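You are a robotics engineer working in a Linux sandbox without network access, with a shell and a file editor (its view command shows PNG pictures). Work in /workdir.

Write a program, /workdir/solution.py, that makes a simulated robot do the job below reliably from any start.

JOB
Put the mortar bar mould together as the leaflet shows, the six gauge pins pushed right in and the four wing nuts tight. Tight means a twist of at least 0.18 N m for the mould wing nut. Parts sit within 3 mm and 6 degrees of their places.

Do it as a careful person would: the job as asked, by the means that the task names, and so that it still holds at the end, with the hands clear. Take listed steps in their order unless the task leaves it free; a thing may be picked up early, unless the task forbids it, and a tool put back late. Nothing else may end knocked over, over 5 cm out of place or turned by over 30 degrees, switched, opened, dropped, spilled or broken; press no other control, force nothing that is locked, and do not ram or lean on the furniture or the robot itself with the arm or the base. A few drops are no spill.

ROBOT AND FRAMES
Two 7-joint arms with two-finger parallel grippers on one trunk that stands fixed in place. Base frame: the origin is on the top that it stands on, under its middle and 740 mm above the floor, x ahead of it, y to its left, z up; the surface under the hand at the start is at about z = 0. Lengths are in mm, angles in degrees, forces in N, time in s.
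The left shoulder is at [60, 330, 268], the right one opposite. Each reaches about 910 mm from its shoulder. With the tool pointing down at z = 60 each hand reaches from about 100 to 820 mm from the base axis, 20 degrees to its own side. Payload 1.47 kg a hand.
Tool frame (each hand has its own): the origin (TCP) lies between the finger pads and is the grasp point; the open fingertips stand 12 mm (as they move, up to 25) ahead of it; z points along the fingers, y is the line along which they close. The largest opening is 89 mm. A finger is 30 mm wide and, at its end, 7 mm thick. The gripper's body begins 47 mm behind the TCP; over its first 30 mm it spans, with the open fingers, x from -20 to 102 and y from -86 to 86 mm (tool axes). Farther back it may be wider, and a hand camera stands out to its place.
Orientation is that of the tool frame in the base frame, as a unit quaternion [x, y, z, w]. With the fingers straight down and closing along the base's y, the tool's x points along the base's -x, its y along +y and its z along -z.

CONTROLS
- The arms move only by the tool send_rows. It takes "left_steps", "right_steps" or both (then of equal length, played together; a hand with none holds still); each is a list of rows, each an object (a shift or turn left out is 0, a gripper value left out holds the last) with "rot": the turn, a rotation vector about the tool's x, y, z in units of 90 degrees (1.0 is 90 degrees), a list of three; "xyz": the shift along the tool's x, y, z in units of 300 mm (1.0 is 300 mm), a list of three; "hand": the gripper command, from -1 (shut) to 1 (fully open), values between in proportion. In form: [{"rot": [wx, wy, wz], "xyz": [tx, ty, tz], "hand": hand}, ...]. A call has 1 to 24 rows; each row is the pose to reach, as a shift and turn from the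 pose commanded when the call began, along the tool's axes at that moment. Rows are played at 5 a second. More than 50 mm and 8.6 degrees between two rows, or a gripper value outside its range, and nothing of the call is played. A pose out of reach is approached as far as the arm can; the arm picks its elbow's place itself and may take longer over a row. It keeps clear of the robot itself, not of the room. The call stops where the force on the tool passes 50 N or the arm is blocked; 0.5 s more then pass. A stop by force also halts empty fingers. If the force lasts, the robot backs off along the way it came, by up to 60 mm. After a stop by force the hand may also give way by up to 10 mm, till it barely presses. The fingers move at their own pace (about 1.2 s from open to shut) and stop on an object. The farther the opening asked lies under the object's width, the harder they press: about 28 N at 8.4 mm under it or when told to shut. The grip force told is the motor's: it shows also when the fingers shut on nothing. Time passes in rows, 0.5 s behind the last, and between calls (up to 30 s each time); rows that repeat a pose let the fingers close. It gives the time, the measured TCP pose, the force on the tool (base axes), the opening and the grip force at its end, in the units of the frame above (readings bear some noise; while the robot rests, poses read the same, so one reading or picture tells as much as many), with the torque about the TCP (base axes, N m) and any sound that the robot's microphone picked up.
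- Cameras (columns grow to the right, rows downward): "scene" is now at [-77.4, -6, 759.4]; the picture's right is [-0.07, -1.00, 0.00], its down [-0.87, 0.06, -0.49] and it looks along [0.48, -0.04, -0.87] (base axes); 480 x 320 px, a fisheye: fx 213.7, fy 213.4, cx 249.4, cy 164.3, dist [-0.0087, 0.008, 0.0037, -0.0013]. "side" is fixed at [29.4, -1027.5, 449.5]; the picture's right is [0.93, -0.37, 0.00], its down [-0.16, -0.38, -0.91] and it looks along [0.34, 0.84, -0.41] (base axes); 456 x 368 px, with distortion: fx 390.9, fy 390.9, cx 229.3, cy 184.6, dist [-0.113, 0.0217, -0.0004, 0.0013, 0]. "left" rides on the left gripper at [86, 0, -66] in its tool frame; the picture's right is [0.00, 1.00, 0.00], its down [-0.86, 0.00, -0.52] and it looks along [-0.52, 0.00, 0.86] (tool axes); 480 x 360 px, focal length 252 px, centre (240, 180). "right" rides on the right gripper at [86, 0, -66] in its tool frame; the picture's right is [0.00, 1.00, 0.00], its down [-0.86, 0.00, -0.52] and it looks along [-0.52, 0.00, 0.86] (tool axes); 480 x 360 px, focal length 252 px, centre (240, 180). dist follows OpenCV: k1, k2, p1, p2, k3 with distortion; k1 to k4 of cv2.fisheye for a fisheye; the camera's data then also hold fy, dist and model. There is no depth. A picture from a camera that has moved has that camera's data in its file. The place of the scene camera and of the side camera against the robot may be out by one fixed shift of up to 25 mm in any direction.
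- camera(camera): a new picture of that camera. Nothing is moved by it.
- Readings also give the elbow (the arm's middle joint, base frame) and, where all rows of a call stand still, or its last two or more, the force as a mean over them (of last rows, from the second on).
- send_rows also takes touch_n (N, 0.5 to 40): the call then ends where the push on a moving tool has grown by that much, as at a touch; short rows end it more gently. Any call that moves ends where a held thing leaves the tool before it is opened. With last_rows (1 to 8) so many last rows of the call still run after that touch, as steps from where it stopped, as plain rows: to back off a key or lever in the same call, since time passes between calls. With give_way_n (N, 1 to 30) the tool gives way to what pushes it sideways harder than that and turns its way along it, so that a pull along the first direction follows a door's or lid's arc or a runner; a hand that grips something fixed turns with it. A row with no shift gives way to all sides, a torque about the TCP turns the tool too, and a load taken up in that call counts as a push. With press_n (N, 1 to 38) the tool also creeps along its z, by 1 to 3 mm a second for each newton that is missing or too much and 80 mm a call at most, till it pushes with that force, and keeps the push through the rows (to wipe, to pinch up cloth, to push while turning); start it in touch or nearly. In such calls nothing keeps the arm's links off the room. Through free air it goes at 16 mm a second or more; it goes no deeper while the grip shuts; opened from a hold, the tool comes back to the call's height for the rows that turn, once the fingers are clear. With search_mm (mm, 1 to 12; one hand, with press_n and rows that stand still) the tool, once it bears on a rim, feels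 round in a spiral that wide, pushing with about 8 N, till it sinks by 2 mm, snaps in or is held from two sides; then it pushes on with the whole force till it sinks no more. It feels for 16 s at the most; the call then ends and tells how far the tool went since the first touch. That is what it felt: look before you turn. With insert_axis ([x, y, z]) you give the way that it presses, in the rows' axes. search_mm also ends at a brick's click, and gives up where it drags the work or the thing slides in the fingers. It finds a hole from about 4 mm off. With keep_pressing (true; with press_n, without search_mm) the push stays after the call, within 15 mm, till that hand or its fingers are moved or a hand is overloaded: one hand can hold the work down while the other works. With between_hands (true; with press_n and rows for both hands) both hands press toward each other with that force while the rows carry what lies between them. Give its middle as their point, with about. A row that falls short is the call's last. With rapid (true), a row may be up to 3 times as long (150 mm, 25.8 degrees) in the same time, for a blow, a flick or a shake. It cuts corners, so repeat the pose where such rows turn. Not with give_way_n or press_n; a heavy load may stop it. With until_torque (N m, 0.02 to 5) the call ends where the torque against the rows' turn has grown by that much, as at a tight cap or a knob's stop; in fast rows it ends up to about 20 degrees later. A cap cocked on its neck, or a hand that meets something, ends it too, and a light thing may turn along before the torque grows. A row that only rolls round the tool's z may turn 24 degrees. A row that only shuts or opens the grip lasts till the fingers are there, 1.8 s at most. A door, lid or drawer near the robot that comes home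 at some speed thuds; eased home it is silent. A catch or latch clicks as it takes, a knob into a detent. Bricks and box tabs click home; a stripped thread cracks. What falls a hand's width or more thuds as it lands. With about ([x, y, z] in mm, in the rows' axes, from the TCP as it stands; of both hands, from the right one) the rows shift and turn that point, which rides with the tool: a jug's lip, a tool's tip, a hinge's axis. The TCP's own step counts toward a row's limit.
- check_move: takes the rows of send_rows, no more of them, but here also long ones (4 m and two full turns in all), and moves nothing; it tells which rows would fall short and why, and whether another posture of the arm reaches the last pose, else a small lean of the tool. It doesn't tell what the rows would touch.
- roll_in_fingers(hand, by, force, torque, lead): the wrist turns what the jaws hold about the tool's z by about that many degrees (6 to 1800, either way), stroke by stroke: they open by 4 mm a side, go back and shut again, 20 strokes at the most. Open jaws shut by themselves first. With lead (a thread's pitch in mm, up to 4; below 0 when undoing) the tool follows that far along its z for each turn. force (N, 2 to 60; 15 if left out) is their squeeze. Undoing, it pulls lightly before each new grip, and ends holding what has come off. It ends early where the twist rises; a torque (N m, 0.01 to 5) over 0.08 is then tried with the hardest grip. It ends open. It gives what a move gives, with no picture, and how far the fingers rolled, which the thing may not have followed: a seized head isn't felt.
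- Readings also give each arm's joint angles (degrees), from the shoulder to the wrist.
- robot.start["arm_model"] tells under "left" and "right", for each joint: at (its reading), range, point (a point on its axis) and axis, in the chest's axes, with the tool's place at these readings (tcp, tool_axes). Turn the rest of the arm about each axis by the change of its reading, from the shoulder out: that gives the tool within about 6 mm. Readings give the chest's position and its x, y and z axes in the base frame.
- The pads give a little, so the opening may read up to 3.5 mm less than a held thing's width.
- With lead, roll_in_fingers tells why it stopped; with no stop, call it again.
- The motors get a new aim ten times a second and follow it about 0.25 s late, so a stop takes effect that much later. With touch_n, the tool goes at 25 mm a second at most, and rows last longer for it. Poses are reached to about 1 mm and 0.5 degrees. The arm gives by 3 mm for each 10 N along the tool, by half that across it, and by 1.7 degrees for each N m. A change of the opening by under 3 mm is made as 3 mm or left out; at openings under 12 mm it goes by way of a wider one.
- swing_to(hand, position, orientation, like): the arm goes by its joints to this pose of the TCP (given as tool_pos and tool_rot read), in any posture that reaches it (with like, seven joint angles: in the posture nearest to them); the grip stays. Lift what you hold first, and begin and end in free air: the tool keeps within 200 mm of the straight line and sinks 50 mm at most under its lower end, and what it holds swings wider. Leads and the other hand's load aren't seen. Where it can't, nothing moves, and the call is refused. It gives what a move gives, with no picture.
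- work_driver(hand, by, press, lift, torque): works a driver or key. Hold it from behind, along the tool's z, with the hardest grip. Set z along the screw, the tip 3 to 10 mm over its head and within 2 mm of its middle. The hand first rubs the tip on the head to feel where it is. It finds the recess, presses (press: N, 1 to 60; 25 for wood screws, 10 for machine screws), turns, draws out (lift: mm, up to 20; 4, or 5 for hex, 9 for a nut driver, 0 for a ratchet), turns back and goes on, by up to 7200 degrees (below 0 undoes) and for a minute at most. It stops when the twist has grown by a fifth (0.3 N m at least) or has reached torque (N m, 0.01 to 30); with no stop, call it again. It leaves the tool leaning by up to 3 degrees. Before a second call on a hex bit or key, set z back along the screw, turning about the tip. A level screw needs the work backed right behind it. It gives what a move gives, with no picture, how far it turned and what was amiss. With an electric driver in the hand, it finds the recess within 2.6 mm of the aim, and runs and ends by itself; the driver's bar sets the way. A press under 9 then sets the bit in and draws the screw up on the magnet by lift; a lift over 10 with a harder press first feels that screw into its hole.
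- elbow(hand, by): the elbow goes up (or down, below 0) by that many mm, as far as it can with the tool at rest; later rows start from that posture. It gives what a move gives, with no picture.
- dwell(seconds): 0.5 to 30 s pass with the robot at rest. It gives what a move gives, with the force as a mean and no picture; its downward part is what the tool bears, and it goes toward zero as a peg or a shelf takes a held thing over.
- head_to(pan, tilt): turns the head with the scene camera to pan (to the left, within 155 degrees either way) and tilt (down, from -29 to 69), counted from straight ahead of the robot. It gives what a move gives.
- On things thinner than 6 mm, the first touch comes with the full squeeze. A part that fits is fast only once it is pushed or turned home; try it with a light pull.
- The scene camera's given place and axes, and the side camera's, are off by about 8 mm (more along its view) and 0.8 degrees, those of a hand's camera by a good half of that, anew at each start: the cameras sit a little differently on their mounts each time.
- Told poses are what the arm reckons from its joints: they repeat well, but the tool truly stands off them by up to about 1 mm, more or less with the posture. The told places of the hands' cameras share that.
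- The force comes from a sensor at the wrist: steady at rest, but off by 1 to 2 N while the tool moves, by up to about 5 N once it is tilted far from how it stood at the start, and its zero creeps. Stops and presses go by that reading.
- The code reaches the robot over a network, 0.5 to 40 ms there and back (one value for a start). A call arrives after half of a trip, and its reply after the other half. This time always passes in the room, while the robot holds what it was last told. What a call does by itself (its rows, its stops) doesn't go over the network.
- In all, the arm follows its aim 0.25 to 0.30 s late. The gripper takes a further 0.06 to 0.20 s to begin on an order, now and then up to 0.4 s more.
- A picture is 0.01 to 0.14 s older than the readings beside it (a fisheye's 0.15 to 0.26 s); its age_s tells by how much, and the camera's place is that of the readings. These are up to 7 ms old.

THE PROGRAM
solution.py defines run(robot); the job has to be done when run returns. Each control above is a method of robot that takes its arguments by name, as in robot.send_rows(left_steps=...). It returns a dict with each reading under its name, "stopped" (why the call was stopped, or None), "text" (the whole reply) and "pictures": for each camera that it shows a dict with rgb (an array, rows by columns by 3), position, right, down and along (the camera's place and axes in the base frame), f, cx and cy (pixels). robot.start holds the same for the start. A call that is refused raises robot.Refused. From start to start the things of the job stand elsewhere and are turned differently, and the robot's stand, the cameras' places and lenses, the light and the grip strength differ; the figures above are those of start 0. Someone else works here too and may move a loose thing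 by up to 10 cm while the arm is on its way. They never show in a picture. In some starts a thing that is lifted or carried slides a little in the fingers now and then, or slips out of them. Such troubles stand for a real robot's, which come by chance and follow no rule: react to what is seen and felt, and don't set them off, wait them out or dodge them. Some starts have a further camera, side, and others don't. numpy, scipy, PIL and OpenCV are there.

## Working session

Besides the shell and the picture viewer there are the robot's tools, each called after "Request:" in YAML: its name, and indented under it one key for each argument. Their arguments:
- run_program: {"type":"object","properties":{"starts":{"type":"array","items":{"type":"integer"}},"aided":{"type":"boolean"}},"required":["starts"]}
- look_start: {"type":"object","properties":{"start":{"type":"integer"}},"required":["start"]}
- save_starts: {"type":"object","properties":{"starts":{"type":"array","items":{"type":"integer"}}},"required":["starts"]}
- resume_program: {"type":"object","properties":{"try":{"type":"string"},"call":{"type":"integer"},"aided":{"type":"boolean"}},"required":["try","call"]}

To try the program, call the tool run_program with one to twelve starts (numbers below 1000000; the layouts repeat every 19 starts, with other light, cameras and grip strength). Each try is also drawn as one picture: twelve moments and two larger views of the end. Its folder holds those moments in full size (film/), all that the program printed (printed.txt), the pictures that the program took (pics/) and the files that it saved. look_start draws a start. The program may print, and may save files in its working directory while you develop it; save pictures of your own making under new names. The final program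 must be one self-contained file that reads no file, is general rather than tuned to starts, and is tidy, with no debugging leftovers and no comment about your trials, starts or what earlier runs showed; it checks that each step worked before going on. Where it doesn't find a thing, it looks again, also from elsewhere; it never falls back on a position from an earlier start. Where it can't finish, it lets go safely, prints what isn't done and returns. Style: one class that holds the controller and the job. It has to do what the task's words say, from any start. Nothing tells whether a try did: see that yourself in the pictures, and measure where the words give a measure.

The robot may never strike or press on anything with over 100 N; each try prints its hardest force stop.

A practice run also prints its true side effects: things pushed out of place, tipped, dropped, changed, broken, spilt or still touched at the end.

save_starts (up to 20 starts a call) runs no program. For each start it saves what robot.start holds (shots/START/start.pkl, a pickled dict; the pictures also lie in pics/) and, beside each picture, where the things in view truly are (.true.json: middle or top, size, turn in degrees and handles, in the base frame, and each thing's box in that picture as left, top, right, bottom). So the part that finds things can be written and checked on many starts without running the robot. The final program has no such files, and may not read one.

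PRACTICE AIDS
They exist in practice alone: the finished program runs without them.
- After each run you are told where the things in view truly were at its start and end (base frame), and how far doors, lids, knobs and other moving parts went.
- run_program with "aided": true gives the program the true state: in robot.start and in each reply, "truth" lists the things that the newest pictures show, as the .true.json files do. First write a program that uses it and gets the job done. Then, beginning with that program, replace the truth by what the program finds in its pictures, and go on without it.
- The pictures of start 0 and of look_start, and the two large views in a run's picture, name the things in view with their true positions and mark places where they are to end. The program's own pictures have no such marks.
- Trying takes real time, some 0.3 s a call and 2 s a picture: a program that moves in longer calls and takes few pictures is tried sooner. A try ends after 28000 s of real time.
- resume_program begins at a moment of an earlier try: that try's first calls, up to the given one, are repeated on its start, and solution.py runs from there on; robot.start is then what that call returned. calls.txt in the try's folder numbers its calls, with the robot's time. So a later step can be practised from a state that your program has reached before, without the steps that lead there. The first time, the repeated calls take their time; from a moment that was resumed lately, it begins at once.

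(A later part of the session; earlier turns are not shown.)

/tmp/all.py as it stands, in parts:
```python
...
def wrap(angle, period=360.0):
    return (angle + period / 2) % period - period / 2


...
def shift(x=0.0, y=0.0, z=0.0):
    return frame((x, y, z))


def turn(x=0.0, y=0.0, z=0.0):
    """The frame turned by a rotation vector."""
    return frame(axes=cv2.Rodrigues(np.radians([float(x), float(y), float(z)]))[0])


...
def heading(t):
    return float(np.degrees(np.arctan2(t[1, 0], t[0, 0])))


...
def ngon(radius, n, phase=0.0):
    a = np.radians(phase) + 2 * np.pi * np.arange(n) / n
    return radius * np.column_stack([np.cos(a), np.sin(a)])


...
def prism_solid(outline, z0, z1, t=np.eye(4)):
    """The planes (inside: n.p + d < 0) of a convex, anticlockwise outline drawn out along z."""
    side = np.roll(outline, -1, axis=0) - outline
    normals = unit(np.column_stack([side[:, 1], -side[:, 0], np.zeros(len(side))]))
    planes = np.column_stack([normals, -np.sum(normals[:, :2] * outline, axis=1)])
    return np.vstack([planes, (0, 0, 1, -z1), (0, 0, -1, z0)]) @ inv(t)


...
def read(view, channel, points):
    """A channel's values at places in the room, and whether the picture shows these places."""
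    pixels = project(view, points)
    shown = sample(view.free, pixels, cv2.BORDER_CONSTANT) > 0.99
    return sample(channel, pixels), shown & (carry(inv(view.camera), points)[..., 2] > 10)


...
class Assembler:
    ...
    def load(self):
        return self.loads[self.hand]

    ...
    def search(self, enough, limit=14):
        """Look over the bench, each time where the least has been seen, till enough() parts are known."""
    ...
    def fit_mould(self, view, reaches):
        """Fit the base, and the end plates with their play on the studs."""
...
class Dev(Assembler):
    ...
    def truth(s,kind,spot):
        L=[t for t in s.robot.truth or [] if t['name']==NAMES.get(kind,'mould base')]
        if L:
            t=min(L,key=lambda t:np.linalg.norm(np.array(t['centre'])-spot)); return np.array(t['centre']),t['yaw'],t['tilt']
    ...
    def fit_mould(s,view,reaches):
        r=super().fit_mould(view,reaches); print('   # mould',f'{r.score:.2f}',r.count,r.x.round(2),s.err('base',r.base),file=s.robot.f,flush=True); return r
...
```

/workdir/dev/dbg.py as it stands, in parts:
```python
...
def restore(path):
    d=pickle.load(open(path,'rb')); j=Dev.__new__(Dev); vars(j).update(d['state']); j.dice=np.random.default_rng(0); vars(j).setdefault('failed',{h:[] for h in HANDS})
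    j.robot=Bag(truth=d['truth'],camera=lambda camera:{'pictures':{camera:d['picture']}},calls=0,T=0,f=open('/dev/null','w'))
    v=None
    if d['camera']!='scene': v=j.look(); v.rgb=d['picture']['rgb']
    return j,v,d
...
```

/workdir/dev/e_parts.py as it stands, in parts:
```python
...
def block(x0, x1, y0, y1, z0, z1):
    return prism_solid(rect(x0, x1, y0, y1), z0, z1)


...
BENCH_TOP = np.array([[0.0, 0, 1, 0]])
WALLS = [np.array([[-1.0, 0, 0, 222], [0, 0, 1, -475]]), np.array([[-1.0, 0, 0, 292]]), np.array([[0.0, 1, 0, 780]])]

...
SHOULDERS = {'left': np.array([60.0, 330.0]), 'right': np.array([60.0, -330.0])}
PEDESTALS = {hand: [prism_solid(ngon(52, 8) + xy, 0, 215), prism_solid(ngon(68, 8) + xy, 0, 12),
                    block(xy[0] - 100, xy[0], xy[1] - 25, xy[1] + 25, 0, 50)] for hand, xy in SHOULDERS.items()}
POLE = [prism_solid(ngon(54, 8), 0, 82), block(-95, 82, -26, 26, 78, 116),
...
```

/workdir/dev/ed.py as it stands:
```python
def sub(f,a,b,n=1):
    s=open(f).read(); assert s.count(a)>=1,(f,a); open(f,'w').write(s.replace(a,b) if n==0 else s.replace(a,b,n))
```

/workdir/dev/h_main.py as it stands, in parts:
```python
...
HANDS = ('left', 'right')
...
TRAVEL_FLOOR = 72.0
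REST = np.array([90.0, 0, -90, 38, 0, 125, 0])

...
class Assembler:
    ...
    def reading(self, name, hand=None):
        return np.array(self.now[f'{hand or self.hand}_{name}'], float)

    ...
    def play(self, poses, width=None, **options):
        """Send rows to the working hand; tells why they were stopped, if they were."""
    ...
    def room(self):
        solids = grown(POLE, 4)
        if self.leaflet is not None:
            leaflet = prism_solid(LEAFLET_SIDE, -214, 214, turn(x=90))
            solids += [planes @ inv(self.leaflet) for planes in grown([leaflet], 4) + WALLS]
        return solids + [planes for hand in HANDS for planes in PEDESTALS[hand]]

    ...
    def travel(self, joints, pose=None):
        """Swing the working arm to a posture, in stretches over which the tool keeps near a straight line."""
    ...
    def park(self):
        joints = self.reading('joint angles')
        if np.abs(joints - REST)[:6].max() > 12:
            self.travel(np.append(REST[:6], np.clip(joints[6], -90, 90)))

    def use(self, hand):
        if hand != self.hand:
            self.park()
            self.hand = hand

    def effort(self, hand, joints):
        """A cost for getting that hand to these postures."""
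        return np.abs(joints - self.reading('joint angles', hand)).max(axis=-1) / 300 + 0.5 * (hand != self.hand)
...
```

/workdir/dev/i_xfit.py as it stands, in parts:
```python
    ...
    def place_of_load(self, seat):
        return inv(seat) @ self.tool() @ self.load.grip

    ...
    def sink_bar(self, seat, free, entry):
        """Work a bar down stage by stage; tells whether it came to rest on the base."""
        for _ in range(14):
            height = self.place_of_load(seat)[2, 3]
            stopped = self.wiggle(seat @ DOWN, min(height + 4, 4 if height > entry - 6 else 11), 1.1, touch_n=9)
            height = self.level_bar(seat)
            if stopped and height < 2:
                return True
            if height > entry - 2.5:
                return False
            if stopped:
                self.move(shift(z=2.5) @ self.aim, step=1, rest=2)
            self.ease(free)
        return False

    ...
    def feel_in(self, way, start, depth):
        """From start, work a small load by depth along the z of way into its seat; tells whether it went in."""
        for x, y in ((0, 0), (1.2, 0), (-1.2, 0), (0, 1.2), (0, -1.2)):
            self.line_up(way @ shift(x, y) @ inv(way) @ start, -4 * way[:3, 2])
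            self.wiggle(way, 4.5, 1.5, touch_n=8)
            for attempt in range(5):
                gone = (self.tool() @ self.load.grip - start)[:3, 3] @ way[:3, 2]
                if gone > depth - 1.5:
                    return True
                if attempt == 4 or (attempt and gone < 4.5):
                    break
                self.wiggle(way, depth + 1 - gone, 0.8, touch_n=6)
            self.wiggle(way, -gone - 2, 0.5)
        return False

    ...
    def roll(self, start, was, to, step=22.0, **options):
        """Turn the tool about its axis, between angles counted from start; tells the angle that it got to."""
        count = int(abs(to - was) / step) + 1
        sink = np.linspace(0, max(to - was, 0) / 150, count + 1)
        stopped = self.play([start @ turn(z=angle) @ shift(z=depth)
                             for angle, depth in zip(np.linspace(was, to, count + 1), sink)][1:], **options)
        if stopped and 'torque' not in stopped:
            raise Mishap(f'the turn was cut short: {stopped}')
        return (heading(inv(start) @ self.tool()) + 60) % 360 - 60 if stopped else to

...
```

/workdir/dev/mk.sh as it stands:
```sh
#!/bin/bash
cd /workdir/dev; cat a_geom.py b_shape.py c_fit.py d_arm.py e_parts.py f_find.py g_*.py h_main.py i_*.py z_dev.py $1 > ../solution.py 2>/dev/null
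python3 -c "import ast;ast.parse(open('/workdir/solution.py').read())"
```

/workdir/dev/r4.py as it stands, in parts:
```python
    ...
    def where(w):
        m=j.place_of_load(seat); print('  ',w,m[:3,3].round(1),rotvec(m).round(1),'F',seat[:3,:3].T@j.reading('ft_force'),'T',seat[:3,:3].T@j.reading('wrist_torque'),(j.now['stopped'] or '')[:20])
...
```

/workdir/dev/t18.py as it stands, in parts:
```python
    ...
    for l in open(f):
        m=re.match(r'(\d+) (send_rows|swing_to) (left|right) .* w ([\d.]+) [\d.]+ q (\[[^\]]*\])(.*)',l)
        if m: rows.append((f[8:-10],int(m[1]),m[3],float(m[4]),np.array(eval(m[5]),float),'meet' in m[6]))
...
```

View /workdir/runs/030_start10/film.png

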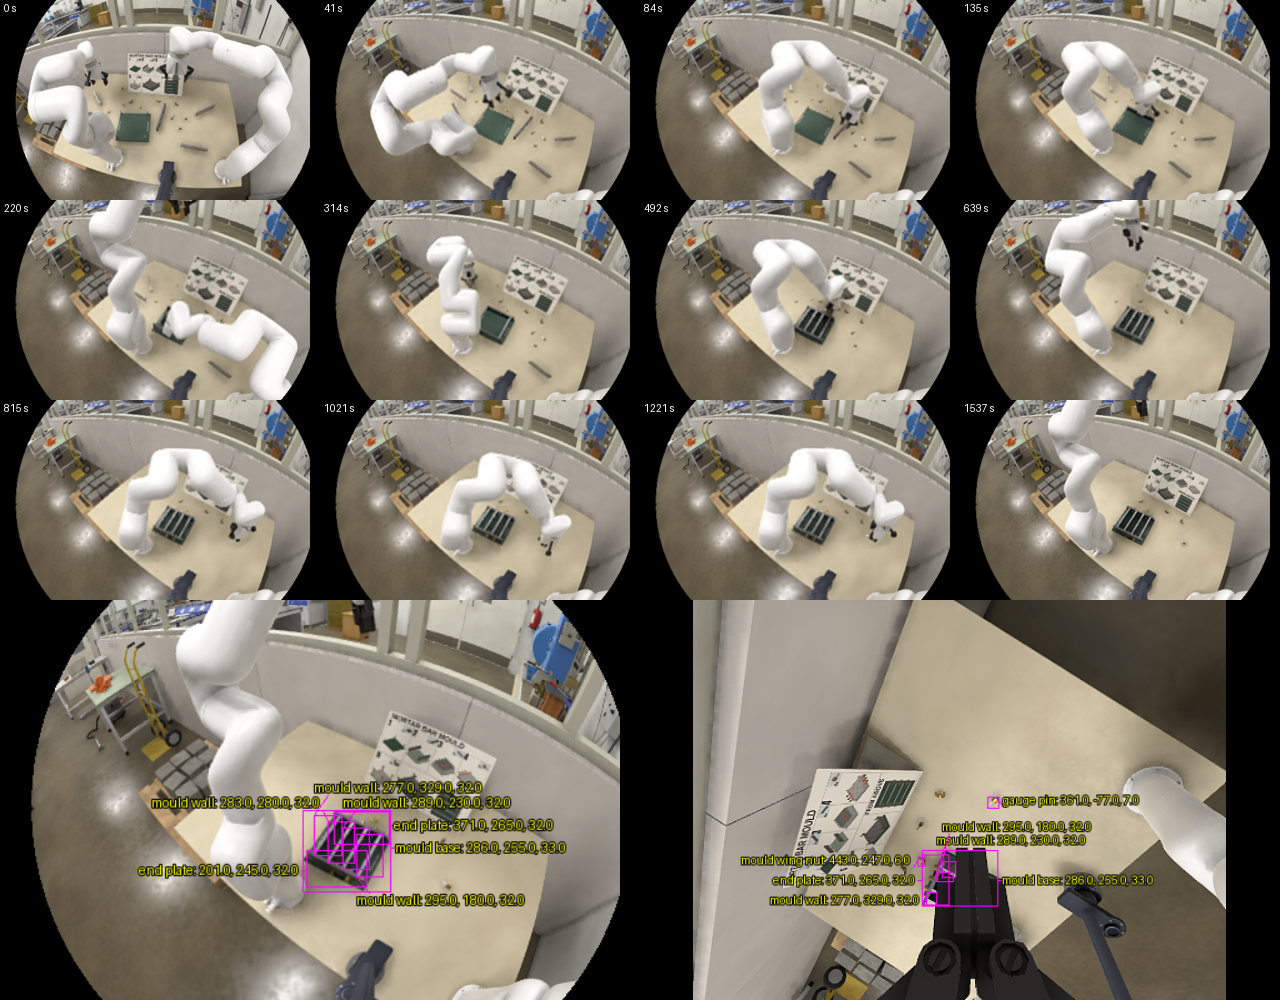

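```bash
cd /workdir/runs; grep -n "slipped" */trace.txt | cut -c1-220; for r in 030_start9 030_start1; do echo == $r; grep -n -B9 "slipped" $r/trace.txt | sed -E "s/ q \[[^]]*\]//; s/send_rows //" | cut -c1-230; done
```

```text
027_start3/trace.txt:794:   # MISHAP Mishap('the nut slipped out of the fingers') ['advance', 'fit_next', 'deliver', 'set_aside', 'set_aside', 'travel', 'check_load']
030_start1/trace.txt:802:   # MISHAP Mishap('the nut slipped out of the fingers') ['fit_next', 'deliver', 'set_aside', 'set_aside', 'travel', 'check_load']
030_start9/trace.txt:791:   # MISHAP Mishap('the pin slipped out of the fingers') ['fit_next', 'deliver', 'travel', 'check_load']
030_start9/trace.txt:1089:   # MISHAP Mishap('the nut slipped out of the fingers') ['fit_next', 'deliver', 'set_aside', 'set_aside', 'glide', 'play', 'check_load']
030_start9/trace.txt:1113:   # MISHAP Mishap('the nut slipped out of the fingers') ['fit_next', 'deliver', 'travel', 'check_load']
== 030_start9
782-568 left 5 {} t 986.1 [145.3, -152.6, 64.6] F [0.3, -0.3, 0.3] T [0.03, 0.06, -0.01] w 31.5 0.1  
783-569 camera left v139 ['pick_up', 'pick_up', 'grasp']
784-570 left 1 {} t 987.5 [146.6, -152.7, 58.3] F [0.0, -0.1, 0.2] T [0.02, 0.01, -0.01] w 31.5 0.1  
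785-571 left 7 {'touch_n': 6} t 989.4 [146.6, -152.8, 25.6] F [0.2, -0.3, -0.1] T [0.03, 0.04, -0.02] w 31.5 0.0  
786-572 left 1 {} t 990.7 [146.5, -152.7, 25.5] F [0.1, -0.3, 0.0] T [0.04, 0.03, -0.01] w 16.0 28.0  
787-573 left 7 {} t 992.7 [146.9, -152.8, 125.7] F [0.3, -0.3, -0.3] T [0.04, 0.06, -0.01] w 16.0 28.0  
788-574 camera left v140 ['fit_next', 'pick_up', 'pick_up']
789-   # load pin 0.75 111  [-0.7 -0.  -0.  -0.3  0.3  0.2] err[ 1.4 -0.4  0.2] yaw-0.4 tilt0
790-575 swing_to left 0 {} t 994.1 [344.0, -89.1, 123.1] F [4.6, 3.1, -0.3] T [-0.34, 0.46, -0.02] w 0.0 23.0 stopped (left hand): the held thing left the tool; the commanded pose is now the measured  ['heard: thud']
791:   # MISHAP Mishap('the pin slipped out of the fingers') ['fit_next', 'deliver', 'travel', 'check_load']
--
1080-808 left 7 {} t 1422.6 [483.5, -179.2, 123.0] F [0.4, -0.7, -0.4] T [0.1, 0.07, -0.01] w 35.9 27.8  
1081-809 camera left v180 ['fit_next', 'pick_up', 'pick_up']
1082-   # load nut 0.82 138  [-0.1  0.2 -0.   0.4 -1.  -0.7] err[ 1.3 -1.1 -0.1] yaw-0.4 tilt90
1083-   # ASIDE lying nut False 1 [809 t=1422.6 real=2821]
1084-810 swing_to left 0 {} t 1433.8 [243.0, -35.8, 125.3] F [0.6, -0.6, -0.3] T [0.1, 0.1, -0.02] w 35.9 28.1  
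1085-811 camera left v181 ['deliver', 'set_aside', 'set_aside']
1086-   # load nut 0.76 137  [ 0.   0.1  0.   0.3  0.3 -0.6] err[ 1.6  0.8 -0.2] yaw0.4 tilt91
1087-812 left 6 {} t 1435.8 [244.0, -36.3, 36.0] F [0.6, -0.5, -0.1] T [0.09, 0.11, -0.01] w 35.9 28.0  
1088-813 left 13 {'touch_n': 4} t 1437.2 [243.8, -36.1, 32.4] F [0.6, 0.1, 2.0] T [0.09, 0.11, 0.0] w 22.8 21.1 stopped in row 6 (left hand): the held thing left the tool; the commanded pose is now the  
1089:   # MISHAP Mishap('the nut slipped out of the fingers') ['fit_next', 'deliver', 'set_aside', 'set_aside', 'glide', 'play', 'check_load']
--
1104-827 camera right v184 ['pick_up', 'pick_up', 'grasp']
1105-828 right 1 {} t 1461.0 [251.3, -37.6, 60.8] F [-0.6, 0.0, 0.2] T [0.02, -0.09, 0.01] w 50.0 0.0  
1106-829 right 7 {'touch_n': 6} t 1462.9 [251.6, -38.1, 27.8] F [-0.2, -0.6, 0.5] T [0.12, -0.06, -0.05] w 50.0 0.2  
1107-830 right 1 {} t 1464.8 [251.4, -37.4, 29.3] F [-0.9, 1.2, 3.3] T [0.13, -0.06, -0.04] w 35.5 26.8  
1108-831 right 7 {} t 1467.5 [250.4, -38.2, 127.5] F [-0.2, -0.3, 0.0] T [0.06, -0.06, -0.03] w 35.5 27.0  
1109-832 camera right v185 ['fit_next', 'pick_up', 'pick_up']
1110-   # load nut 0.87 158  [ 0.1 -0.2 -0.   0.3 -0.8 -0.4] err[0.2 0.5 0.3] yaw1.1 tilt90
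1111-833 swing_to right 0 {} t 1469.7 [348.4, -58.1, 134.8] F [-0.3, -0.2, 0.1] T [0.05, -0.04, 0.01] w 35.1 25.7  
1112-834 swing_to right 0 {} t 1471.0 [414.8, -75.8, 141.1] F [-0.1, -0.4, 0.1] T [0.05, -0.04, 0.02] w 0.0 1.5 stopped (right hand): the held thing left the tool; the commanded pose is now the measured 
1113:   # MISHAP Mishap('the nut slipped out of the fingers') ['fit_next', 'deliver', 'travel', 'check_load']
== 030_start1
793-615 right 24 {'touch_n': 6} t 1095.2 [524.3, 144.6, 77.4] F [-0.1, 1.5, 3.0] T [-0.08, -0.08, -0.07] w 35.2 27.4 stopped in row 20 (right hand): the force on the tool changed by as much as was asked; the ['hardest press of bas
794-616 right 24 {'touch_n': 6} t 1096.2 [524.4, 144.5, 77.4] F [-1.2, 0.5, 2.2] T [-0.07, -0.01, -0.1] w 35.2 27.6 stopped in row 2 (right hand): the force on the tool changed by as much as was asked; the  ['hardest press of base
795-617 right 24 {'touch_n': 6} t 1098.8 [525.0, 144.0, 77.2] F [-1.5, 0.0, 3.0] T [-0.09, -0.05, -0.07] w 35.2 27.7 stopped in row 10 (right hand): the force on the tool changed by as much as was asked; the ['hardest press of bas
796-618 right 24 {'touch_n': 6} t 1100.0 [525.1, 144.2, 77.1] F [-1.5, -0.2, 3.0] T [-0.1, -0.06, -0.07] w 35.2 27.5 stopped in row 3 (right hand): the force on the tool changed by as much as was asked; the  ['hardest press of bas
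797-619 right 24 {} t 1105.3 [526.1, 145.0, 82.0] F [-0.6, 0.5, -0.3] T [-0.02, -0.11, -0.03] w 35.2 28.1  ['hardest press of base, trunk or arm so far: 32 N']
798-   # MISHAP Mishap('the nut did not go onto its stud') ['fit_next', 'deliver', 'start_nut']
799-620 right 7 {'touch_n': 20} t 1107.3 [525.8, 144.2, 114.4] F [-0.5, 0.8, -0.1] T [-0.03, -0.07, -0.07] w 35.2 28.1  ['hardest press of base, trunk or arm so far: 32 N']
800-   # ASIDE lying nut True 2 [620 t=1107.3 real=1868]
801-621 swing_to right 0 {} t 1113.0 [526.6, 144.0, 114.5] F [-0.7, 1.2, -0.4] T [-0.09, -0.19, -0.07] w 0.0 21.0 stopped (right hand): the held thing left the tool; the commanded pose is now the measured ['hardest press of base, 
802:   # MISHAP Mishap('the nut slipped out of the fingers') ['fit_next', 'deliver', 'set_aside', 'set_aside', 'travel', 'check_load']
```

```bash
cd /workdir/runs; for r in 027_start* 030_start*; do echo == $r; grep "# load" $r/trace.txt | grep -v same | awk '{print}' | python3 -c "
import sys,re
for l in sys.stdin:
    m=re.search(r'\[([^\]]*)\]',l)
    v=[float(x) for x in m.group(1).split()]
    if 'ASTRAY' in l or max(abs(x) for x in v[:3])>1.6 or (max(abs(x) for x in v[3:6])>2.5 and ('wall' in l or 'plate' in l)): print(l.rstrip()[:150])
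"; done
```

```text
== 027_start0
   # load wall 0.63 90  [14.8 -0.  -1.4 -0.  -3.2 -0.3] err[ -2.5 -11.2  -2.5] yaw0.1 tilt0
   # load wall 0.58 122  [-1.  -0.4  2.1 -0.  -1.1 -0.1] err[ 0.2  4.1 -2.8] yaw0.8 tilt0
   # load wall 0.59 122  [ 2.3  0.3 -2.1  0.  -0.3  0.1] err[-0.2  1.7 -1.2] yaw-0.2 tilt0
   # load wall 0.70 120  [-1.9  0.3  2.5  0.  -0.6  0.3] err[-0.7 -3.4 -1. ] yaw-0.2 tilt0
   # load wall 0.61 120  [ 1.4 -0.2 -1.9 -0.   1.  -0.1] err[-0.6 -1.5  0.4] yaw0.0 tilt0
   # load wall 0.63 122  [-3.5  0.2  2.1  0.  -0.1 -0.1] err[-0.8 -5.3 -0.7] yaw-0.3 tilt0
== 027_start1
   # load wall 0.72 72  [11.3 -0.1 -2.2 -0.  -1.8 -0.2] err[  0.3 -10.9  -0.1] yaw0.4 tilt0
   # load wall 0.93 66 ASTRAY [ 0.4 -0.2 -1.  -0.  -0.8  0.2] [-8.7 -0.3  1.9  0.  -5.8  0.2] err[0.9 1.  0.1] yaw-0.4 tilt6
   # load wall 0.68 117  [-4.4 -0.2  0.8  0.   1.   0.1] err[ 0.  -5.  -0.8] yaw0.2 tilt0
   # load wall 0.69 116  [-12.1  -0.1   3.8   0.    1.3   0.2] err[ -0.2 -17.5  -2. ] yaw-0.6 tilt1
   # load wall 0.90 107  [-2.4  0.3  1.1 -0.   0.2 -0. ] err[ 1.2 -1.  -0. ] yaw0.1 tilt0
   # load wall 0.69 104  [-15.4   0.    3.8   0.    2.1   0.1] err[  0.3 -17.8  -0.3] yaw0.3 tilt0
== 027_start2
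   # load wall 0.86 61  [12.9 -0.1 -5.2 -0.  -0.3 -0.1] err[11.2  1.   1.7] yaw0.4 tilt0
   # load wall 0.86 63  [-11.2   0.2   2.2   0.   -5.5   0.1] err[-2.4 -1.9  0.6] yaw0.3 tilt5
   # load wall 0.81 126  [-0.9  0.4  3.2  0.  -0.2  0. ] err[-3.1 -0.3 -2.2] yaw-0.6 tilt1
   # load wall 0.76 122  [-13.   -0.4   1.7  -0.    3.2  -0.3] err[-15.2  -2.8  -1.4] yaw0.4 tilt0
   # load wall 0.73 121  [-14.    0.2   3.6  -0.    2.5  -0.2] err[-14.9  -2.7  -1.6] yaw0.2 tilt0
   # load wall 0.77 119  [-3.8  0.2  2.7  0.   1.6  0. ] err[-18.8  -3.9  -2.9] yaw0.4 tilt0
   # load wall 0.73 122  [-14.6   0.2   4.7   0.    2.4  -0.1] err[-15.9  -3.5  -1.7] yaw-0.2 tilt0
   # load wall 0.70 118  [-3.9 -0.1 -0.2  0.   1.2  0.1] err[-19.3  -3.8  -0.7] yaw0.5 tilt0
== 027_start3
   # load wall 0.71 115  [-15.8  -0.4   3.9  -0.    1.2   0. ] err[-16.4   2.8  -0.5] yaw-0.2 tilt0
   # load wall 0.71 53 ASTRAY [-0.4 -0.   0.1 -0.  -1.8 -0. ] [ -9.2  -0.   -6.1  -0.  -16.8  -0. ] err[-10.5   1.8   8.2] yaw-0.2 tilt1
   # load wall 0.86 117 ASTRAY [ 0.4 -0.3 -0.  -0.   1.5  0. ] [10.5 -0.3  3.7 -0.  16.5  0. ] err[-1.4  0.4 -1.3] yaw-0.0 tilt16
   # load wall 0.70 63  [10.1  0.  -8.8  0.  -8.7  0.1] err[ 8.7 -0.9  5.8] yaw-0.4 tilt0
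   # load wall 0.84 116  [-7.7 -0.1  8.5 -0.   9.1 -0.1] err[-0.1  0.1  0.3] yaw0.0 tilt9
   # load wall 0.75 117  [-2.   0.2  2.7  0.  -0.7  0.2] err[-3.   0.8 -1.4] yaw0.1 tilt1
   # load wall 0.70 114  [-14.9   0.2   5.    0.    1.5  -0.1] err[-16.8   2.1  -1.7] yaw0.3 tilt0
   # load wall 0.66 98  [-4.4  0.1  0.8 -0.   2.2 -0.1] err[-20.9   3.3  -1.8] yaw0.3 tilt0
   # load wall 0.81 113  [-1.8 -0.5  0.8 -0.  -0.2 -0.1] err[ 0.1  0.4 -0. ] yaw0.1 tilt0
   # load wall 0.70 114  [-14.2   0.1   2.1   0.    1.2   0.1] err[-15.3   2.2   0.2] yaw0.2 tilt0
== 030_start0
== 030_start1
   # load wall 0.84 106  [-2.1 -0.2  0.9 -0.   0.1  0. ] err[ 1.  -0.4 -0.6] yaw-0.2 tilt0
== 030_start10
== 030_start12
   # load wall 0.74 97  [-1.9  0.3  1.7  0.  -0.1  0.2] err[-0.9  0.  -1.1] yaw-0.0 tilt0
== 030_start16
== 030_start3
   # load wall 0.70 115  [-1.7  0.4  1.2  0.   0.1  0.4] err[ 0.2  1.3 -0.7] yaw0.3 tilt0
   # load wall 0.83 113  [-2.4 -0.4  1.1  0.   0.   0.1] err[-0.2  1.6 -1. ] yaw0.0 tilt0
== 030_start5
== 030_start9
   # load wall 0.68 126  [ 0.3  0.4  2.2 -0.   1.  -0.3] err[-0.1  1.2 -2.2] yaw0.4 tilt0
   # load wall 0.76 119  [-0.3 -0.1 -3.   0.  -0.8  0.1] err[-0.7 -0.   0.6] yaw-0.0 tilt1
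   # load wall 0.80 115  [-2.5 -0.4  0.9 -0.   0.3  0.1] err[-0.6 -0.4 -0.2] yaw0.1 tilt0
   # load wall 0.84 117  [ 1.6  0.1  4.3 -0.   0.6 -0. ] err[-0.3  0.4  0.7] yaw-0.4 tilt0
   # load wall 0.77 120  [-2.3  0.1  1.2 -0.   0.2 -0.1] err[-0.1 -0.9 -0.7] yaw0.0 tilt0
```

```bash
cd /workdir/runs; python3 - <<'E'
import glob,re
for f in sorted(glob.glob('02[789]*/trace.txt')+glob.glob('030*/trace.txt')):
    L=open(f).read().split('\n')
    for i,l in enumerate(L):
        if '# PICK' in l and ('nut' in l or 'pin' in l):
            ws=[];end=''
            for m in L[i+1:]:
                if '# PICK' in m or '# STEP' in m or 'slipped' in m: end=m.strip()[:50]; break
                x=re.search(r' w ([\d.]+) ([\d.]+)',m)
                if x and float(x.group(2))>15:
                    w=float(x.group(1))
                    if not ws or abs(ws[-1]-w)>0.15: ws.append(w)
            if 'nut' in l or len(ws)>2: print(f[:11],l.strip()[7:48],ws,end[2:42])
E
```

```text
027_start0/ left pin [407. 101.   7.] 0 32 True 2.9 [0.0, 16.0, 0.0] STEP fit_next ('pin',) True 689.7
027_start0/ left nut [420. 163.  11.] 0 30 True 0.7 [12.5] STEP fit_next ('nut',) True 775.3
027_start0/ right lying nut [ 488. -218.    6.] 0 50  [] PICK right lying nut [ 488. -221.    6.]
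027_start0/ right lying nut [ 488. -221.    6.] 0 50  [36.0] STEP fit_next ('nut',) True 827.8
027_start0/ right lying nut [ 531. -155.    6.] 0 50  [36.0] STEP fit_next ('nut',) False 860.8
027_start0/ right lying nut [320. 120.   6.] -35 50 T [] PICK right lying nut [319. 121.   6.] -3
027_start0/ right lying nut [319. 121.   6.] -35 50 T [12.7] PICK right lying nut [319. 120.   6.] -3
027_start0/ right lying nut [319. 120.   6.] -35 50 T [] PICK left lying nut [318. 129.   6.] -35
027_start0/ left lying nut [318. 129.   6.] -35 50 Tr [12.7] PICK left lying nut [317. 130.   6.] -24
027_start0/ left lying nut [317. 130.   6.] -24 50 Tr [] PICK left lying nut [311. 136.   6.] 0 5
027_start0/ left lying nut [311. 136.   6.] 0 50 True [36.0] STEP fit_next ('nut',) False 953.8
027_start0/ left lying nut [400. 120.   6.] -35 50 Tr [12.7] PICK left lying nut [400. 119.   6.] -24
027_start0/ left lying nut [400. 119.   6.] -24 50 Tr [] PICK left lying nut [478. -65.   6.] 0 5
027_start0/ left lying nut [478. -65.   6.] 0 50 Fals [36.0] STEP fit_next ('nut',) False 1005.6
027_start0/ left lying nut [280. 120.   6.] -35 50 Tr [] PICK left lying nut [279. 120.   6.] -35
027_start0/ left lying nut [279. 120.   6.] -35 50 Tr [12.5] PICK left lying nut [280. 119.   6.] -35
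027_start0/ left lying nut [280. 119.   6.] -35 50 Tr [] PICK right lying nut [275. 122.   6.] -3
027_start0/ right lying nut [275. 122.   6.] -35 50 T [36.0] STEP fit_next ('nut',) False 1081.7
027_start0/ left lying nut [280. 120.   6.] -35 50 Tr [] 
027_start2/ left pin [ 416. -258.    7.] 0 32 True 2. [0.0, 16.0, 0.0] STEP fit_next ('pin',) True 865.4
027_start2/ left lying nut [ 466. -201.    6.] 0 50 T [36.0] STEP fit_next ('nut',) True 1004.1
027_start2/ left nut [460. -93.  11.] 0 30 True 1.0 [12.5] STEP fit_next ('nut',) True 1041.8
027_start2/ right lying nut [479.  87.   6.] 0 50 Tru [36.0] STEP fit_next ('nut',) True 1082.5
027_start2/ right lying nut [ 484. -298.    6.] 0 34  [20.8] STEP fit_next ('nut',) False 1113.8
027_start2/ right lying nut [320. 160.   6.] -35 50 T [35.5] STEP fit_next ('nut',) True 1149.9
027_start3/ left pin [511. 280.   7.] 0 32 True 2.1 [0.0, 16.0, 0.0] STEP fit_next ('pin',) True 814.3
027_start3/ right nut [ 530. -219.   10.] 0 30 True 1 [12.3] STEP fit_next ('nut',) True 868.4
027_start3/ right lying nut [520.  53.   6.] 0 50 Tru [] PICK right lying nut [496. -38.   6.] 0 
027_start3/ right lying nut [496. -38.   6.] 0 50 Tru [36.0] STEP fit_next ('nut',) False 906.3
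027_start3/ left lying nut [160.  40.   6.] -12 50 Tr [14.8] PICK left lying nut [512. 209.   6.] 0 5
027_start3/ left lying nut [512. 209.   6.] 0 50 True [36.0] STEP fit_next ('nut',) True 972.8
027_start3/ left lying nut [518. 151.   6.] 25 50 Tru [36.0] STEP fit_next ('nut',) True 1009.1
027_start3/ left lying nut [162.  41.   6.] -35 50 Tr [] PICK left lying nut [158.  38.   6.] 0 5
027_start3/ left lying nut [158.  38.   6.] 0 50 True [36.0] STEP fit_next ('nut',) False 1041.1
027_start3/ left lying nut [ 280. -200.    6.] -35 50 [35.6, 0.0] MISHAP Mishap('the nut slipped out of th
027_start3/ right lying nut [ 265. -297.    6.] -35 5 [] PICK right lying nut [ 266. -300.    6.]
027_start3/ right lying nut [ 266. -300.    6.] -35 5 [] PICK right lying nut [ 265. -299.    6.]
027_start3/ right lying nut [ 265. -299.    6.] -35 5 [] PICK right lying nut [ 266. -300.    6.]
027_start3/ right lying nut [ 266. -300.    6.] -24 5 [36.0] STEP fit_next ('nut',) False 1143.3
027_start3/ left lying nut [ 280. -200.    6.] -24 50 [36.0] STEP fit_next ('nut',) False 1177.3
027_start3/ right lying nut [ 280. -200.    6.] -35 5 [] PICK left lying nut [ 282. -201.    6.] 
027_start3/ left lying nut [ 282. -201.    6.] -35 50 [36.0] STEP fit_next ('nut',) False 1227.8
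027_start3/ left lying nut [160. 120.   6.] -24 50 Tr [36.0] STEP fit_next ('nut',) False 1254.9
027_start3/ left lying nut [ 280. -200.    6.] -35 50 [] PICK left lying nut [ 279. -199.    6.] 
027_start3/ left lying nut [ 279. -199.    6.] -35 50 [36.0] STEP fit_next ('nut',) False 1291.2
030_start0/ left pin [407. 102.   7.] 0 32 True 2.8 [0.0, 16.0, 0.0] STEP fit_next ('pin',) True 736.7
030_start0/ left nut [420. 162.  11.] 0 30 True 0.6 [12.5] STEP fit_next ('nut',) True 852.2
030_start0/ right lying nut [ 488. -218.    6.] 0 50  [36.0] STEP fit_next ('nut',) True 922.0
030_start0/ right lying nut [ 530. -156.    6.] 0 50  [36.0] STEP fit_next ('nut',) False 958.0
030_start0/ right lying nut [320. 120.   6.] -12 50 T [35.6] STEP fit_next ('nut',) True 995.4
030_start0/ right lying nut [478. -65.   6.] 0 50 Fal [36.0] STEP fit_next ('nut',) False 1029.2
030_start0/ left lying nut [320. 120.   6.] -12 50 Tr [35.6] STEP fit_next ('nut',) True 1070.6
030_start1/ left pin [754. 103.   7.] 15 32 True 3.8 [0.0, 16.0, 0.0] STEP fit_next ('pin',) True 670.8
030_start1/ left nut [673. 132.  11.] 0 30 True 1.1 [12.5] STEP fit_next ('nut',) True 858.3
030_start1/ left lying nut [765. 167.   6.] -12 50 Tr [36.0] STEP fit_next ('nut',) True 896.8
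030_start1/ right lying nut [252. 119.   6.] -24 50 T [36.0] STEP fit_next ('nut',) True 934.7
030_start1/ right lying nut [324. 186.   6.] 12 50 Fa [36.0] STEP fit_next ('nut',) False 967.0
030_start1/ right lying nut [200.   0.   6.] -35 50 T [35.5, 35.2, 0.0] MISHAP Mishap('the nut slipped out of th
030_start10 right pin [390.   7.   7.] 0 32 True 2.6 [0.0, 16.0, 0.0] STEP fit_next ('pin',) True 631.0
030_start12 right pin [215. -71.   7.] 0 32 True 3.6 [0.0, 15.9, 0.0] STEP fit_next ('pin',) True 633.1
030_start12 left pin [160. -94.   7.] 0 32 True 3.9 [0.0, 15.9, 0.0] STEP fit_next ('pin',) True 680.9
030_start16 right nut [320.  53.  11.] 0 30 True 0.6 [12.4] STEP fit_next ('nut',) True 799.0
030_start16 right lying nut [ 637. -193.    6.] 0 50  [35.9] STEP fit_next ('nut',) True 842.7
030_start16 right nut [403.  62.  11.] 20 30 True 1.9 [12.4] STEP fit_next ('nut',) True 877.5
030_start16 left lying nut [578. -93.   6.] 12 50 Fal [35.9] STEP fit_next ('nut',) False 916.2
030_start16 right lying nut [280.  80.   6.] 0 50 Tru [35.3] STEP fit_next ('nut',) False 1040.7
030_start16 right lying nut [280.  80.   6.] 0 50 Tru [35.7, 35.3] STEP fit_next ('nut',) True 1079.0
030_start3/ left pin [511. 281.   7.] 0 32 True 2.2 [0.0, 16.0, 0.0] STEP fit_next ('pin',) True 702.8
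030_start3/ right nut [ 531. -219.   10.] 0 30 True 1 [12.3] STEP fit_next ('nut',) True 757.8
030_start3/ right lying nut [519.  51.   6.] 0 50 Tru [36.0] STEP fit_next ('nut',) True 797.2
030_start3/ left lying nut [512. 208.   6.] 0 50 True [36.0] STEP fit_next ('nut',) True 838.7
030_start3/ left lying nut [518. 150.   6.] 25 50 Tru [36.0] STEP fit_next ('nut',) True 875.0
030_start5/ right pin [183.  19.   7.] 0 32 True 3.2 [0.0, 16.1, 0.0] STEP fit_next ('pin',) True 766.3
030_start5/ left lying nut [516. 206.   6.] 0 50 True [36.0] STEP fit_next ('nut',) True 982.1
030_start5/ left lying nut [281. -23.   6.] 0 50 True [36.0] STEP fit_next ('nut',) True 1022.3
030_start5/ left lying nut [263. -71.   6.] 0 50 True [36.0] STEP fit_next ('nut',) True 1057.8
030_start5/ left lying nut [455.  72.   6.] 25 50 Tru [36.0] STEP fit_next ('nut',) False 1106.8
030_start5/ left lying nut [320.   0.   6.] 0 50 True [35.3, 35.6] STEP fit_next ('nut',) True 1148.7
030_start9/ left pin [ 166. -152.    7.] 0 32 True 2. [0.0, 16.0, 0.0] MISHAP Mishap('the pin slipped out of th
030_start9/ right pin [705. -24.   7.] 0 32 True 2.8 [0.0, 16.0, 0.0] STEP fit_next ('pin',) True 1128.2
030_start9/ right nut [ 685. -196.   11.] 0 30 True 1 [12.3] STEP fit_next ('nut',) True 1217.2
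030_start9/ right lying nut [ 335. -188.    6.] -24 5 [35.9] STEP fit_next ('nut',) True 1252.0
030_start9/ left lying nut [ 241. -184.    6.] -12 50 [35.9] STEP fit_next ('nut',) False 1372.6
030_start9/ left lying nut [240. -40.   6.] 0 50 True [35.1] STEP fit_next ('nut',) True 1408.0
030_start9/ left lying nut [ 480. -175.    6.] 0 50 F [35.9, 22.8] MISHAP Mishap('the nut slipped out of th
030_start9/ right lying nut [246. -43.   6.] -35 50 T [35.5, 35.1] MISHAP Mishap('the nut slipped out of th
```

```bash
cd /workdir/dev; cp -r /workdir/dev /workdir/dev_bak2; cat ed.py; python3 - <<'E'
from ed import sub
sub('h_main.py',"REST = np.array([90.0, 0, -90, 38, 0, 125, 0])","REST = np.array([90.0, 2, -84, 37, 0, 132, 0])")
sub('h_main.py',"""            self.hand = hand
            self.park()
        for pan""","""            self.hand = hand
            self.travel(np.where((1, 0, 1, 0, 0, 0, 1), self.reading('joint angles'), REST))
            self.park()
        for pan""")
sub('e_parts.py',"np.array([[-1.0, 0, 0, 292]])","np.array([[-1.0, 0, 0, 250]])")
sub('e_parts.py',"""PEDESTALS = {hand: [prism_solid(ngon(52, 8) + xy, 0, 215), prism_solid(ngon(68, 8) + xy, 0, 12),
                    block(xy[0] - 100, xy[0], xy[1] - 25, xy[1] + 25, 0, 50)] for hand, xy in SHOULDERS.items()}""",
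"""PEDESTALS = [planes for xy in SHOULDERS.values()
             for planes in (prism_solid(ngon(82, 12) + xy, 0, 215), prism_solid(ngon(94, 12) + xy, 0, 90))]""")
sub('h_main.py',"return solids + [planes for hand in HANDS for planes in PEDESTALS[hand]]","return solids + PEDESTALS")
sub('i_xfit.py',"""        stopped = self.play([start @ turn(z=angle) @ shift(z=depth)
                             for angle, depth in zip(np.linspace(was, to, count + 1), sink)][1:], **options)""",
"""        stopped = self.play([start @ turn(z=angle) @ shift(z=depth)
                             for angle, depth in zip(np.linspace(was, to, count + 1), sink)][step < 8:], **options)""")
sub('i_xfit.py',"if gone > depth - 1.5:","if gone > depth - (1.5 if attempt < 2 else 3.5):")
sub('i_xfit.py','''        for _ in range(14):
            height = self.place_of_load(seat)[2, 3]''','''        low_stops = 0
        for _ in range(14):
            height = self.place_of_load(seat)[2, 3]''')
sub('i_xfit.py',"""            if stopped and height < 2:
                return True""","""            low_stops += bool(stopped and height < 5)
            if stopped and height < 2 or low_stops == 2:
                return True""")
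E
cat r9.py; cat /workdir/runs/031_start3/printed.txt | cut -c1-200 | head -40
```

```text
def sub(f,a,b,n=1):
    s=open(f).read(); assert s.count(a)>=1,(f,a); open(f,'w').write(s.replace(a,b) if n==0 else s.replace(a,b,n))
import re
def run(robot):
    spy=Spy(robot); j=Dev(spy); spy.job=j
    for h in HANDS: j.hand=h; j.park()
    j.hand='right'
    def probe(poses):
        steps=[inv(j.aim)@p for p in poses]
        rows=[{'xyz':(s[:3,3]/300).tolist(),'rot':(rotvec(s)/90).tolist()} for s in steps]
        return robot.check_move(right_steps=rows)['text']
    first=True
    for name,c,way,home in (('other',(60,330),-20,(330,200)),('pole',(0,0),-40,(300,-200))):
      for yaw in range(0,360,30):
        T=flat(*home,yaw+way,250)@DOWN
        cs,q=j.stations('right',[[T]],hand_spheres(48),[BENCH_TOP])
        if not np.isfinite(cs[0]): continue
        j.travel(q[0],T); out=[]
        for w in (12,48):
            j.jaws(w)
            for z in (25,82):
                P=[flat(*c,way,z)@shift(x=d)@turn(z=yaw)@DOWN for d in (260,20)]
                t=probe(P)
                if first: print(t); first=False
                m=re.findall(r'row (\d+): ([^;]*); short by ([\d.]+) mm and ([\d.]+)',t)
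                if m:
                    d=20+float(m[-1][2]); sp=hand_spheres(w); M=carry(flat(*c,way,z)@shift(x=d)@turn(z=yaw)@DOWN,sp[:,:3])
                    cl=clearance(M[:,None],sp[:,3:],PEDESTALS['left']+POLE); k=cl.argmin()
                    out.append(f'w{w} z{z} r{m[-1][0]} {m[-1][1][-12:]} d{d:.0f} cl{cl[k]:.0f}@{sp[k,:3].round().astype(int).tolist()}')
                else: out.append(t[:80])
        print(name,yaw,*out,sep=' | ')
right hand would fall short: row 2 (row 2: the arm would meet the robot's body; short by 106.0 mm and 0.0 degrees; no clear posture reaches the last pose from here)
other | 0 | w12 z25 r2 robot's body d126 cl18@[-40, 0, -84] | w12 z82 r2 robot's body d127 cl19@[-40, 0, -84] | w48 z25 r2 robot's body d126 cl18@[-40, 0, -84] | w48 z82 r2 robot's body d127 cl19@[-40
other | 30 | w12 z25 r2 robot's body d123 cl21@[-40, 0, -84] | w12 z82 r2 robot's body d123 cl21@[-40, 0, -84] | w48 z25 r2 robot's body d123 cl21@[-40, 0, -84] | w48 z82 r2 robot's body d123 cl21@[-4
other | 60 | w12 z25 r2 robot's body d135 cl36@[0, -16, -110] | w12 z82 r2 robot's body d123 cl24@[0, -16, -110] | w48 z25 r2 robot's body d144 cl34@[0, -50, -45] | w48 z82 r2 robot's body d132 cl22@[
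other | 90 | w12 z25 r2 robot's body d141 cl39@[0, -32, -43] | w12 z82 r2 robot's body d129 cl28@[0, -16, -110] | w48 z25 r2 robot's body d156 cl41@[0, -50, -45] | w48 z82 r2 robot's body d144 cl29@[0
other | 120 | w12 z25 r2 robot's body d137 cl38@[0, -16, -110] | w12 z82 r2 robot's body d125 cl26@[0, -16, -110] | w48 z25 r2 robot's body d138 cl31@[0, -50, -45] | w48 z82 r2 robot's body d125 cl18@
other | 150 | w12 z25 r2 robot's body d164 cl28@[86, 0, -68] | w12 z82 r2 robot's body d158 cl24@[86, 0, -68] | w48 z25 r2 robot's body d164 cl28@[86, 0, -68] | w48 z82 r2 robot's body d158 cl24@[86, 
other | 180 | w12 z25 r2 robot's body d180 cl27@[86, 0, -68] | w12 z82 r2 robot's body d177 cl24@[86, 0, -68] | w48 z25 r2 robot's body d180 cl27@[86, 0, -68] | w48 z82 r2 robot's body d177 cl24@[86, 
other | 210 | w12 z25 r2 robot's body d156 cl20@[86, 0, -68] | w12 z82 r2 robot's body d147 cl14@[86, 0, -68] | w48 z25 r2 robot's body d156 cl20@[86, 0, -68] | w48 z82 r2 robot's body d147 cl14@[86, 
other | 240 | w12 z25 r2 robot's body d138 cl39@[0, 16, -110] | w12 z82 r2 robot's body d126 cl27@[0, 16, -110] | w48 z25 r2 robot's body d144 cl34@[0, 50, -45] | w48 z82 r2 robot's body d132 cl22@[0,
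other | 270 | w12 z25 r2 robot's body d149 cl39@[0, 32, -43] | w12 z82 r2 robot's body d129 cl28@[0, 16, -110] | w48 z25 r2 robot's body d156 cl41@[0, 50, -45] | w48 z82 r2 robot's body d144 cl29@[0, 
other | 300 | w12 z25 r2 robot's body d132 cl33@[0, 16, -110] | w12 z82 r2 he other arm d119 cl20@[0, 16, -110] | w48 z25 r2 robot's body d138 cl31@[0, 50, -45] | w48 z82 r2 robot's body d125 cl18@[0,
other | 330 | w12 z25 r2 robot's body d126 cl22@[-40, 0, -84] | w12 z82 r2 robot's body d126 cl22@[-40, 0, -84] | w48 z25 r2 robot's body d126 cl22@[-40, 0, -84] | w48 z82 r2 robot's body d126 cl22@[-
pole | 0 | w12 z25 r2 robot's body d74 cl-24@[0, -30, -70] | w12 z82 r2 robot's body d62 cl-14@[-6, -16, -25] | w48 z25 r2 robot's body d74 cl-24@[0, -30, -70] | w48 z82 r2 robot's body d62 cl-19@[-6,
pole | 30 | w12 z25 r2 robot's body d75 cl-30@[0, -30, -70] | w12 z82 r2 robot's body d63 cl-14@[-6, -16, -25] | w48 z25 r2 robot's body d80 cl-27@[0, -30, -70] | w48 z82 r2 robot's body d63 cl-19@[-6
pole | 60 | w12 z25 r2 robot's body d83 cl-24@[0, -30, -70] | w12 z82 r2 robot's body d57 cl-18@[6, -16, -25] | w48 z25 r2 robot's body d96 cl-16@[0, -16, -110] | w48 z82 r2 robot's body d69 cl-19@[-6
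pole | 90 | w12 z25 r2 robot's body d92 cl-14@[0, -16, -110] | w12 z82 r2 robot's body d74 cl-8@[0, -32, -43] | w48 z25 r2 robot's body d107 cl-13@[0, -50, -45] | w48 z82 r2 robot's body d86 cl-9@[6, 
pole | 120 | w12 z25 r2 robot's body d87 cl-16@[86, 0, -68] | w12 z82 r2 robot's body d65 cl-7@[0, -32, -43] | w48 z25 r2 robot's body d96 cl-13@[86, 0, -68] | w48 z82 r2 robot's body d69 cl-17@[12, -
pole | 150 | w12 z25 r2 robot's body d81 cl-16@[0, 16, -110] | w12 z82 r2 robot's body d53 cl-18@[12, -10, 22] | w48 z25 r2 robot's body d81 cl-16@[0, 16, -110] | w48 z82 r2 robot's body d57 cl-19@[6,
pole | 180 | w12 z25 r2 robot's body d134 cl-14@[86, 0, -68] | w12 z82 r2 robot's body d114 cl-1@[86, 0, -68] | w48 z25 r2 robot's body d134 cl-14@[86, 0, -68] | w48 z82 r2 robot's body d114 cl-1@[86,
pole | 210 | w12 z25 r2 robot's body d77 cl-29@[0, 30, -70] | w12 z82 r2 robot's body d72 cl-11@[86, 0, -68] | w48 z25 r2 robot's body d80 cl-27@[0, 30, -70] | w48 z82 r2 robot's body d72 cl-19@[-6, 3
pole | 240 | w12 z25 r2 robot's body d89 cl-20@[0, 30, -70] | w12 z82 r2 robot's body d63 cl-15@[-6, 16, -25] | w48 z25 r2 robot's body d96 cl-16@[0, 16, -110] | w48 z82 r2 robot's body d69 cl-19@[-6,
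pole | 270 | w12 z25 r2 robot's body d204 cl58@[0, 16, -110] | w12 z82 r2 robot's body d74 cl-8@[0, 32, -43] | w48 z25 r2 robot's body d204 cl56@[0, 50, -45] | w48 z82 r2 robot's body d86 cl-9@[-6, 34
pole | 300 | w12 z25 r2 robot's body d83 cl-27@[-40, 0, -84] | w12 z82 r2 robot's body d62 cl-8@[0, 32, -43] | w48 z25 r2 robot's body d96 cl-22@[-40, 0, -84] | w48 z82 r2 robot's body d69 cl-17@[-12,
pole | 330 | w12 z25 r2 robot's body d75 cl-27@[-40, 0, -84] | w12 z82 r2 robot's body d53 cl-18@[-12, 10, 22] | w48 z25 r2 robot's body d80 cl-27@[-40, 0, -84] | w48 z82 r2 robot's body d57 cl-19@[-6
```

```bash
cd /workdir/dev; (python3 t4.py $(seq 0 18) > /tmp/t4.out 2>&1 &) ; sleep 5; cat > t20.py <<'E'
"mould fits on all saved views"
from dbg import *
import collections
rows=[]
for run in sys.argv[1:]:
    for p in sorted(glob.glob(f'/workdir/runs/{run}/v*.pkl')):
        d=pickle.load(open(p,'rb')); w=d['where'][-1]
        if w not in('deliver','tighten','press_home') and 'inspect_pins' not in d['where']: continue
        j,v,d=restore(p); t=j.truth('base',j.base[:3,3])
        r=Assembler.fit_mould(j,v,(6,4,3,2,1.5))
        e=np.append((r.base[:2,3]-t[0][:2])@r.base[:2,:2],wrap(heading(r.base)-t[1],180)) if t else np.zeros(3)
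        st=sum(len(x) for x in j.fitted.values())
        rows.append((r.score,r.count,np.abs(e[:2]).max(),abs(e[2]),st))
        if r.score<0.6 or np.abs(e[:2]).max()>2 or abs(e[2])>0.7: print(p[14:-4],w,st,f'{r.score:.2f}',r.count,r.x[:4].round(1),e.round(1))
R=np.array(rows); print(len(R),np.percentile(R,[0,5,50,95,100],axis=0))
E
python3 t20.py 030_start{0,1,3,5,9,10,12,16}
```

```text
030_start0/v039 deliver 2 0.70 793 [-1.3  1.2 -0.1 -0.3] [-2.2  0.   0. ]
030_start0/v081 deliver 7 0.75 540 [-1.2  0.7 -0.1 -0.3] [-2.6  0.5  0.1]
030_start0/v085 deliver 8 0.69 491 [-0.3 -0.5 -0.1 -0.4] [-2.9  0.1 -0. ]
030_start5/v140 deliver 15 0.79 137 [0.1 0.2 0.  0.1] [0.8 2.  0.1]
030_start16/v022 deliver 0 0.86 180 [-2.5  1.3 -0.  -0.6] [-2.3  1.4  0.3]
030_start16/v123 deliver 15 0.83 209 [-4.2  0.7 -0.  -0.2] [-4.6  0.7  0.2]
030_start16/v130 tighten 16 0.43 218 [ 0.2 -0.4  0.2 -0.2] [-0.8 -2.   0.3]
030_start16/v131 tighten 16 0.49 273 [-0.1 -0.3 -0.1 -0.4] [-1.1 -1.9 -0. ]
030_start16/v135 tighten 16 0.45 258 [ 1.2 -0.4  0.3  0. ] [  0.1 -50.2   0.2]
169 [[  0.43  31.     0.03   0.     0.  ]
 [  0.69 159.     0.27   0.01   1.  ]
 [  0.81 489.     0.8    0.18   9.  ]
 [  0.94 719.     1.93   0.46  16.  ]
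 [  0.99 875.    50.21   0.64  16.  ]]
```

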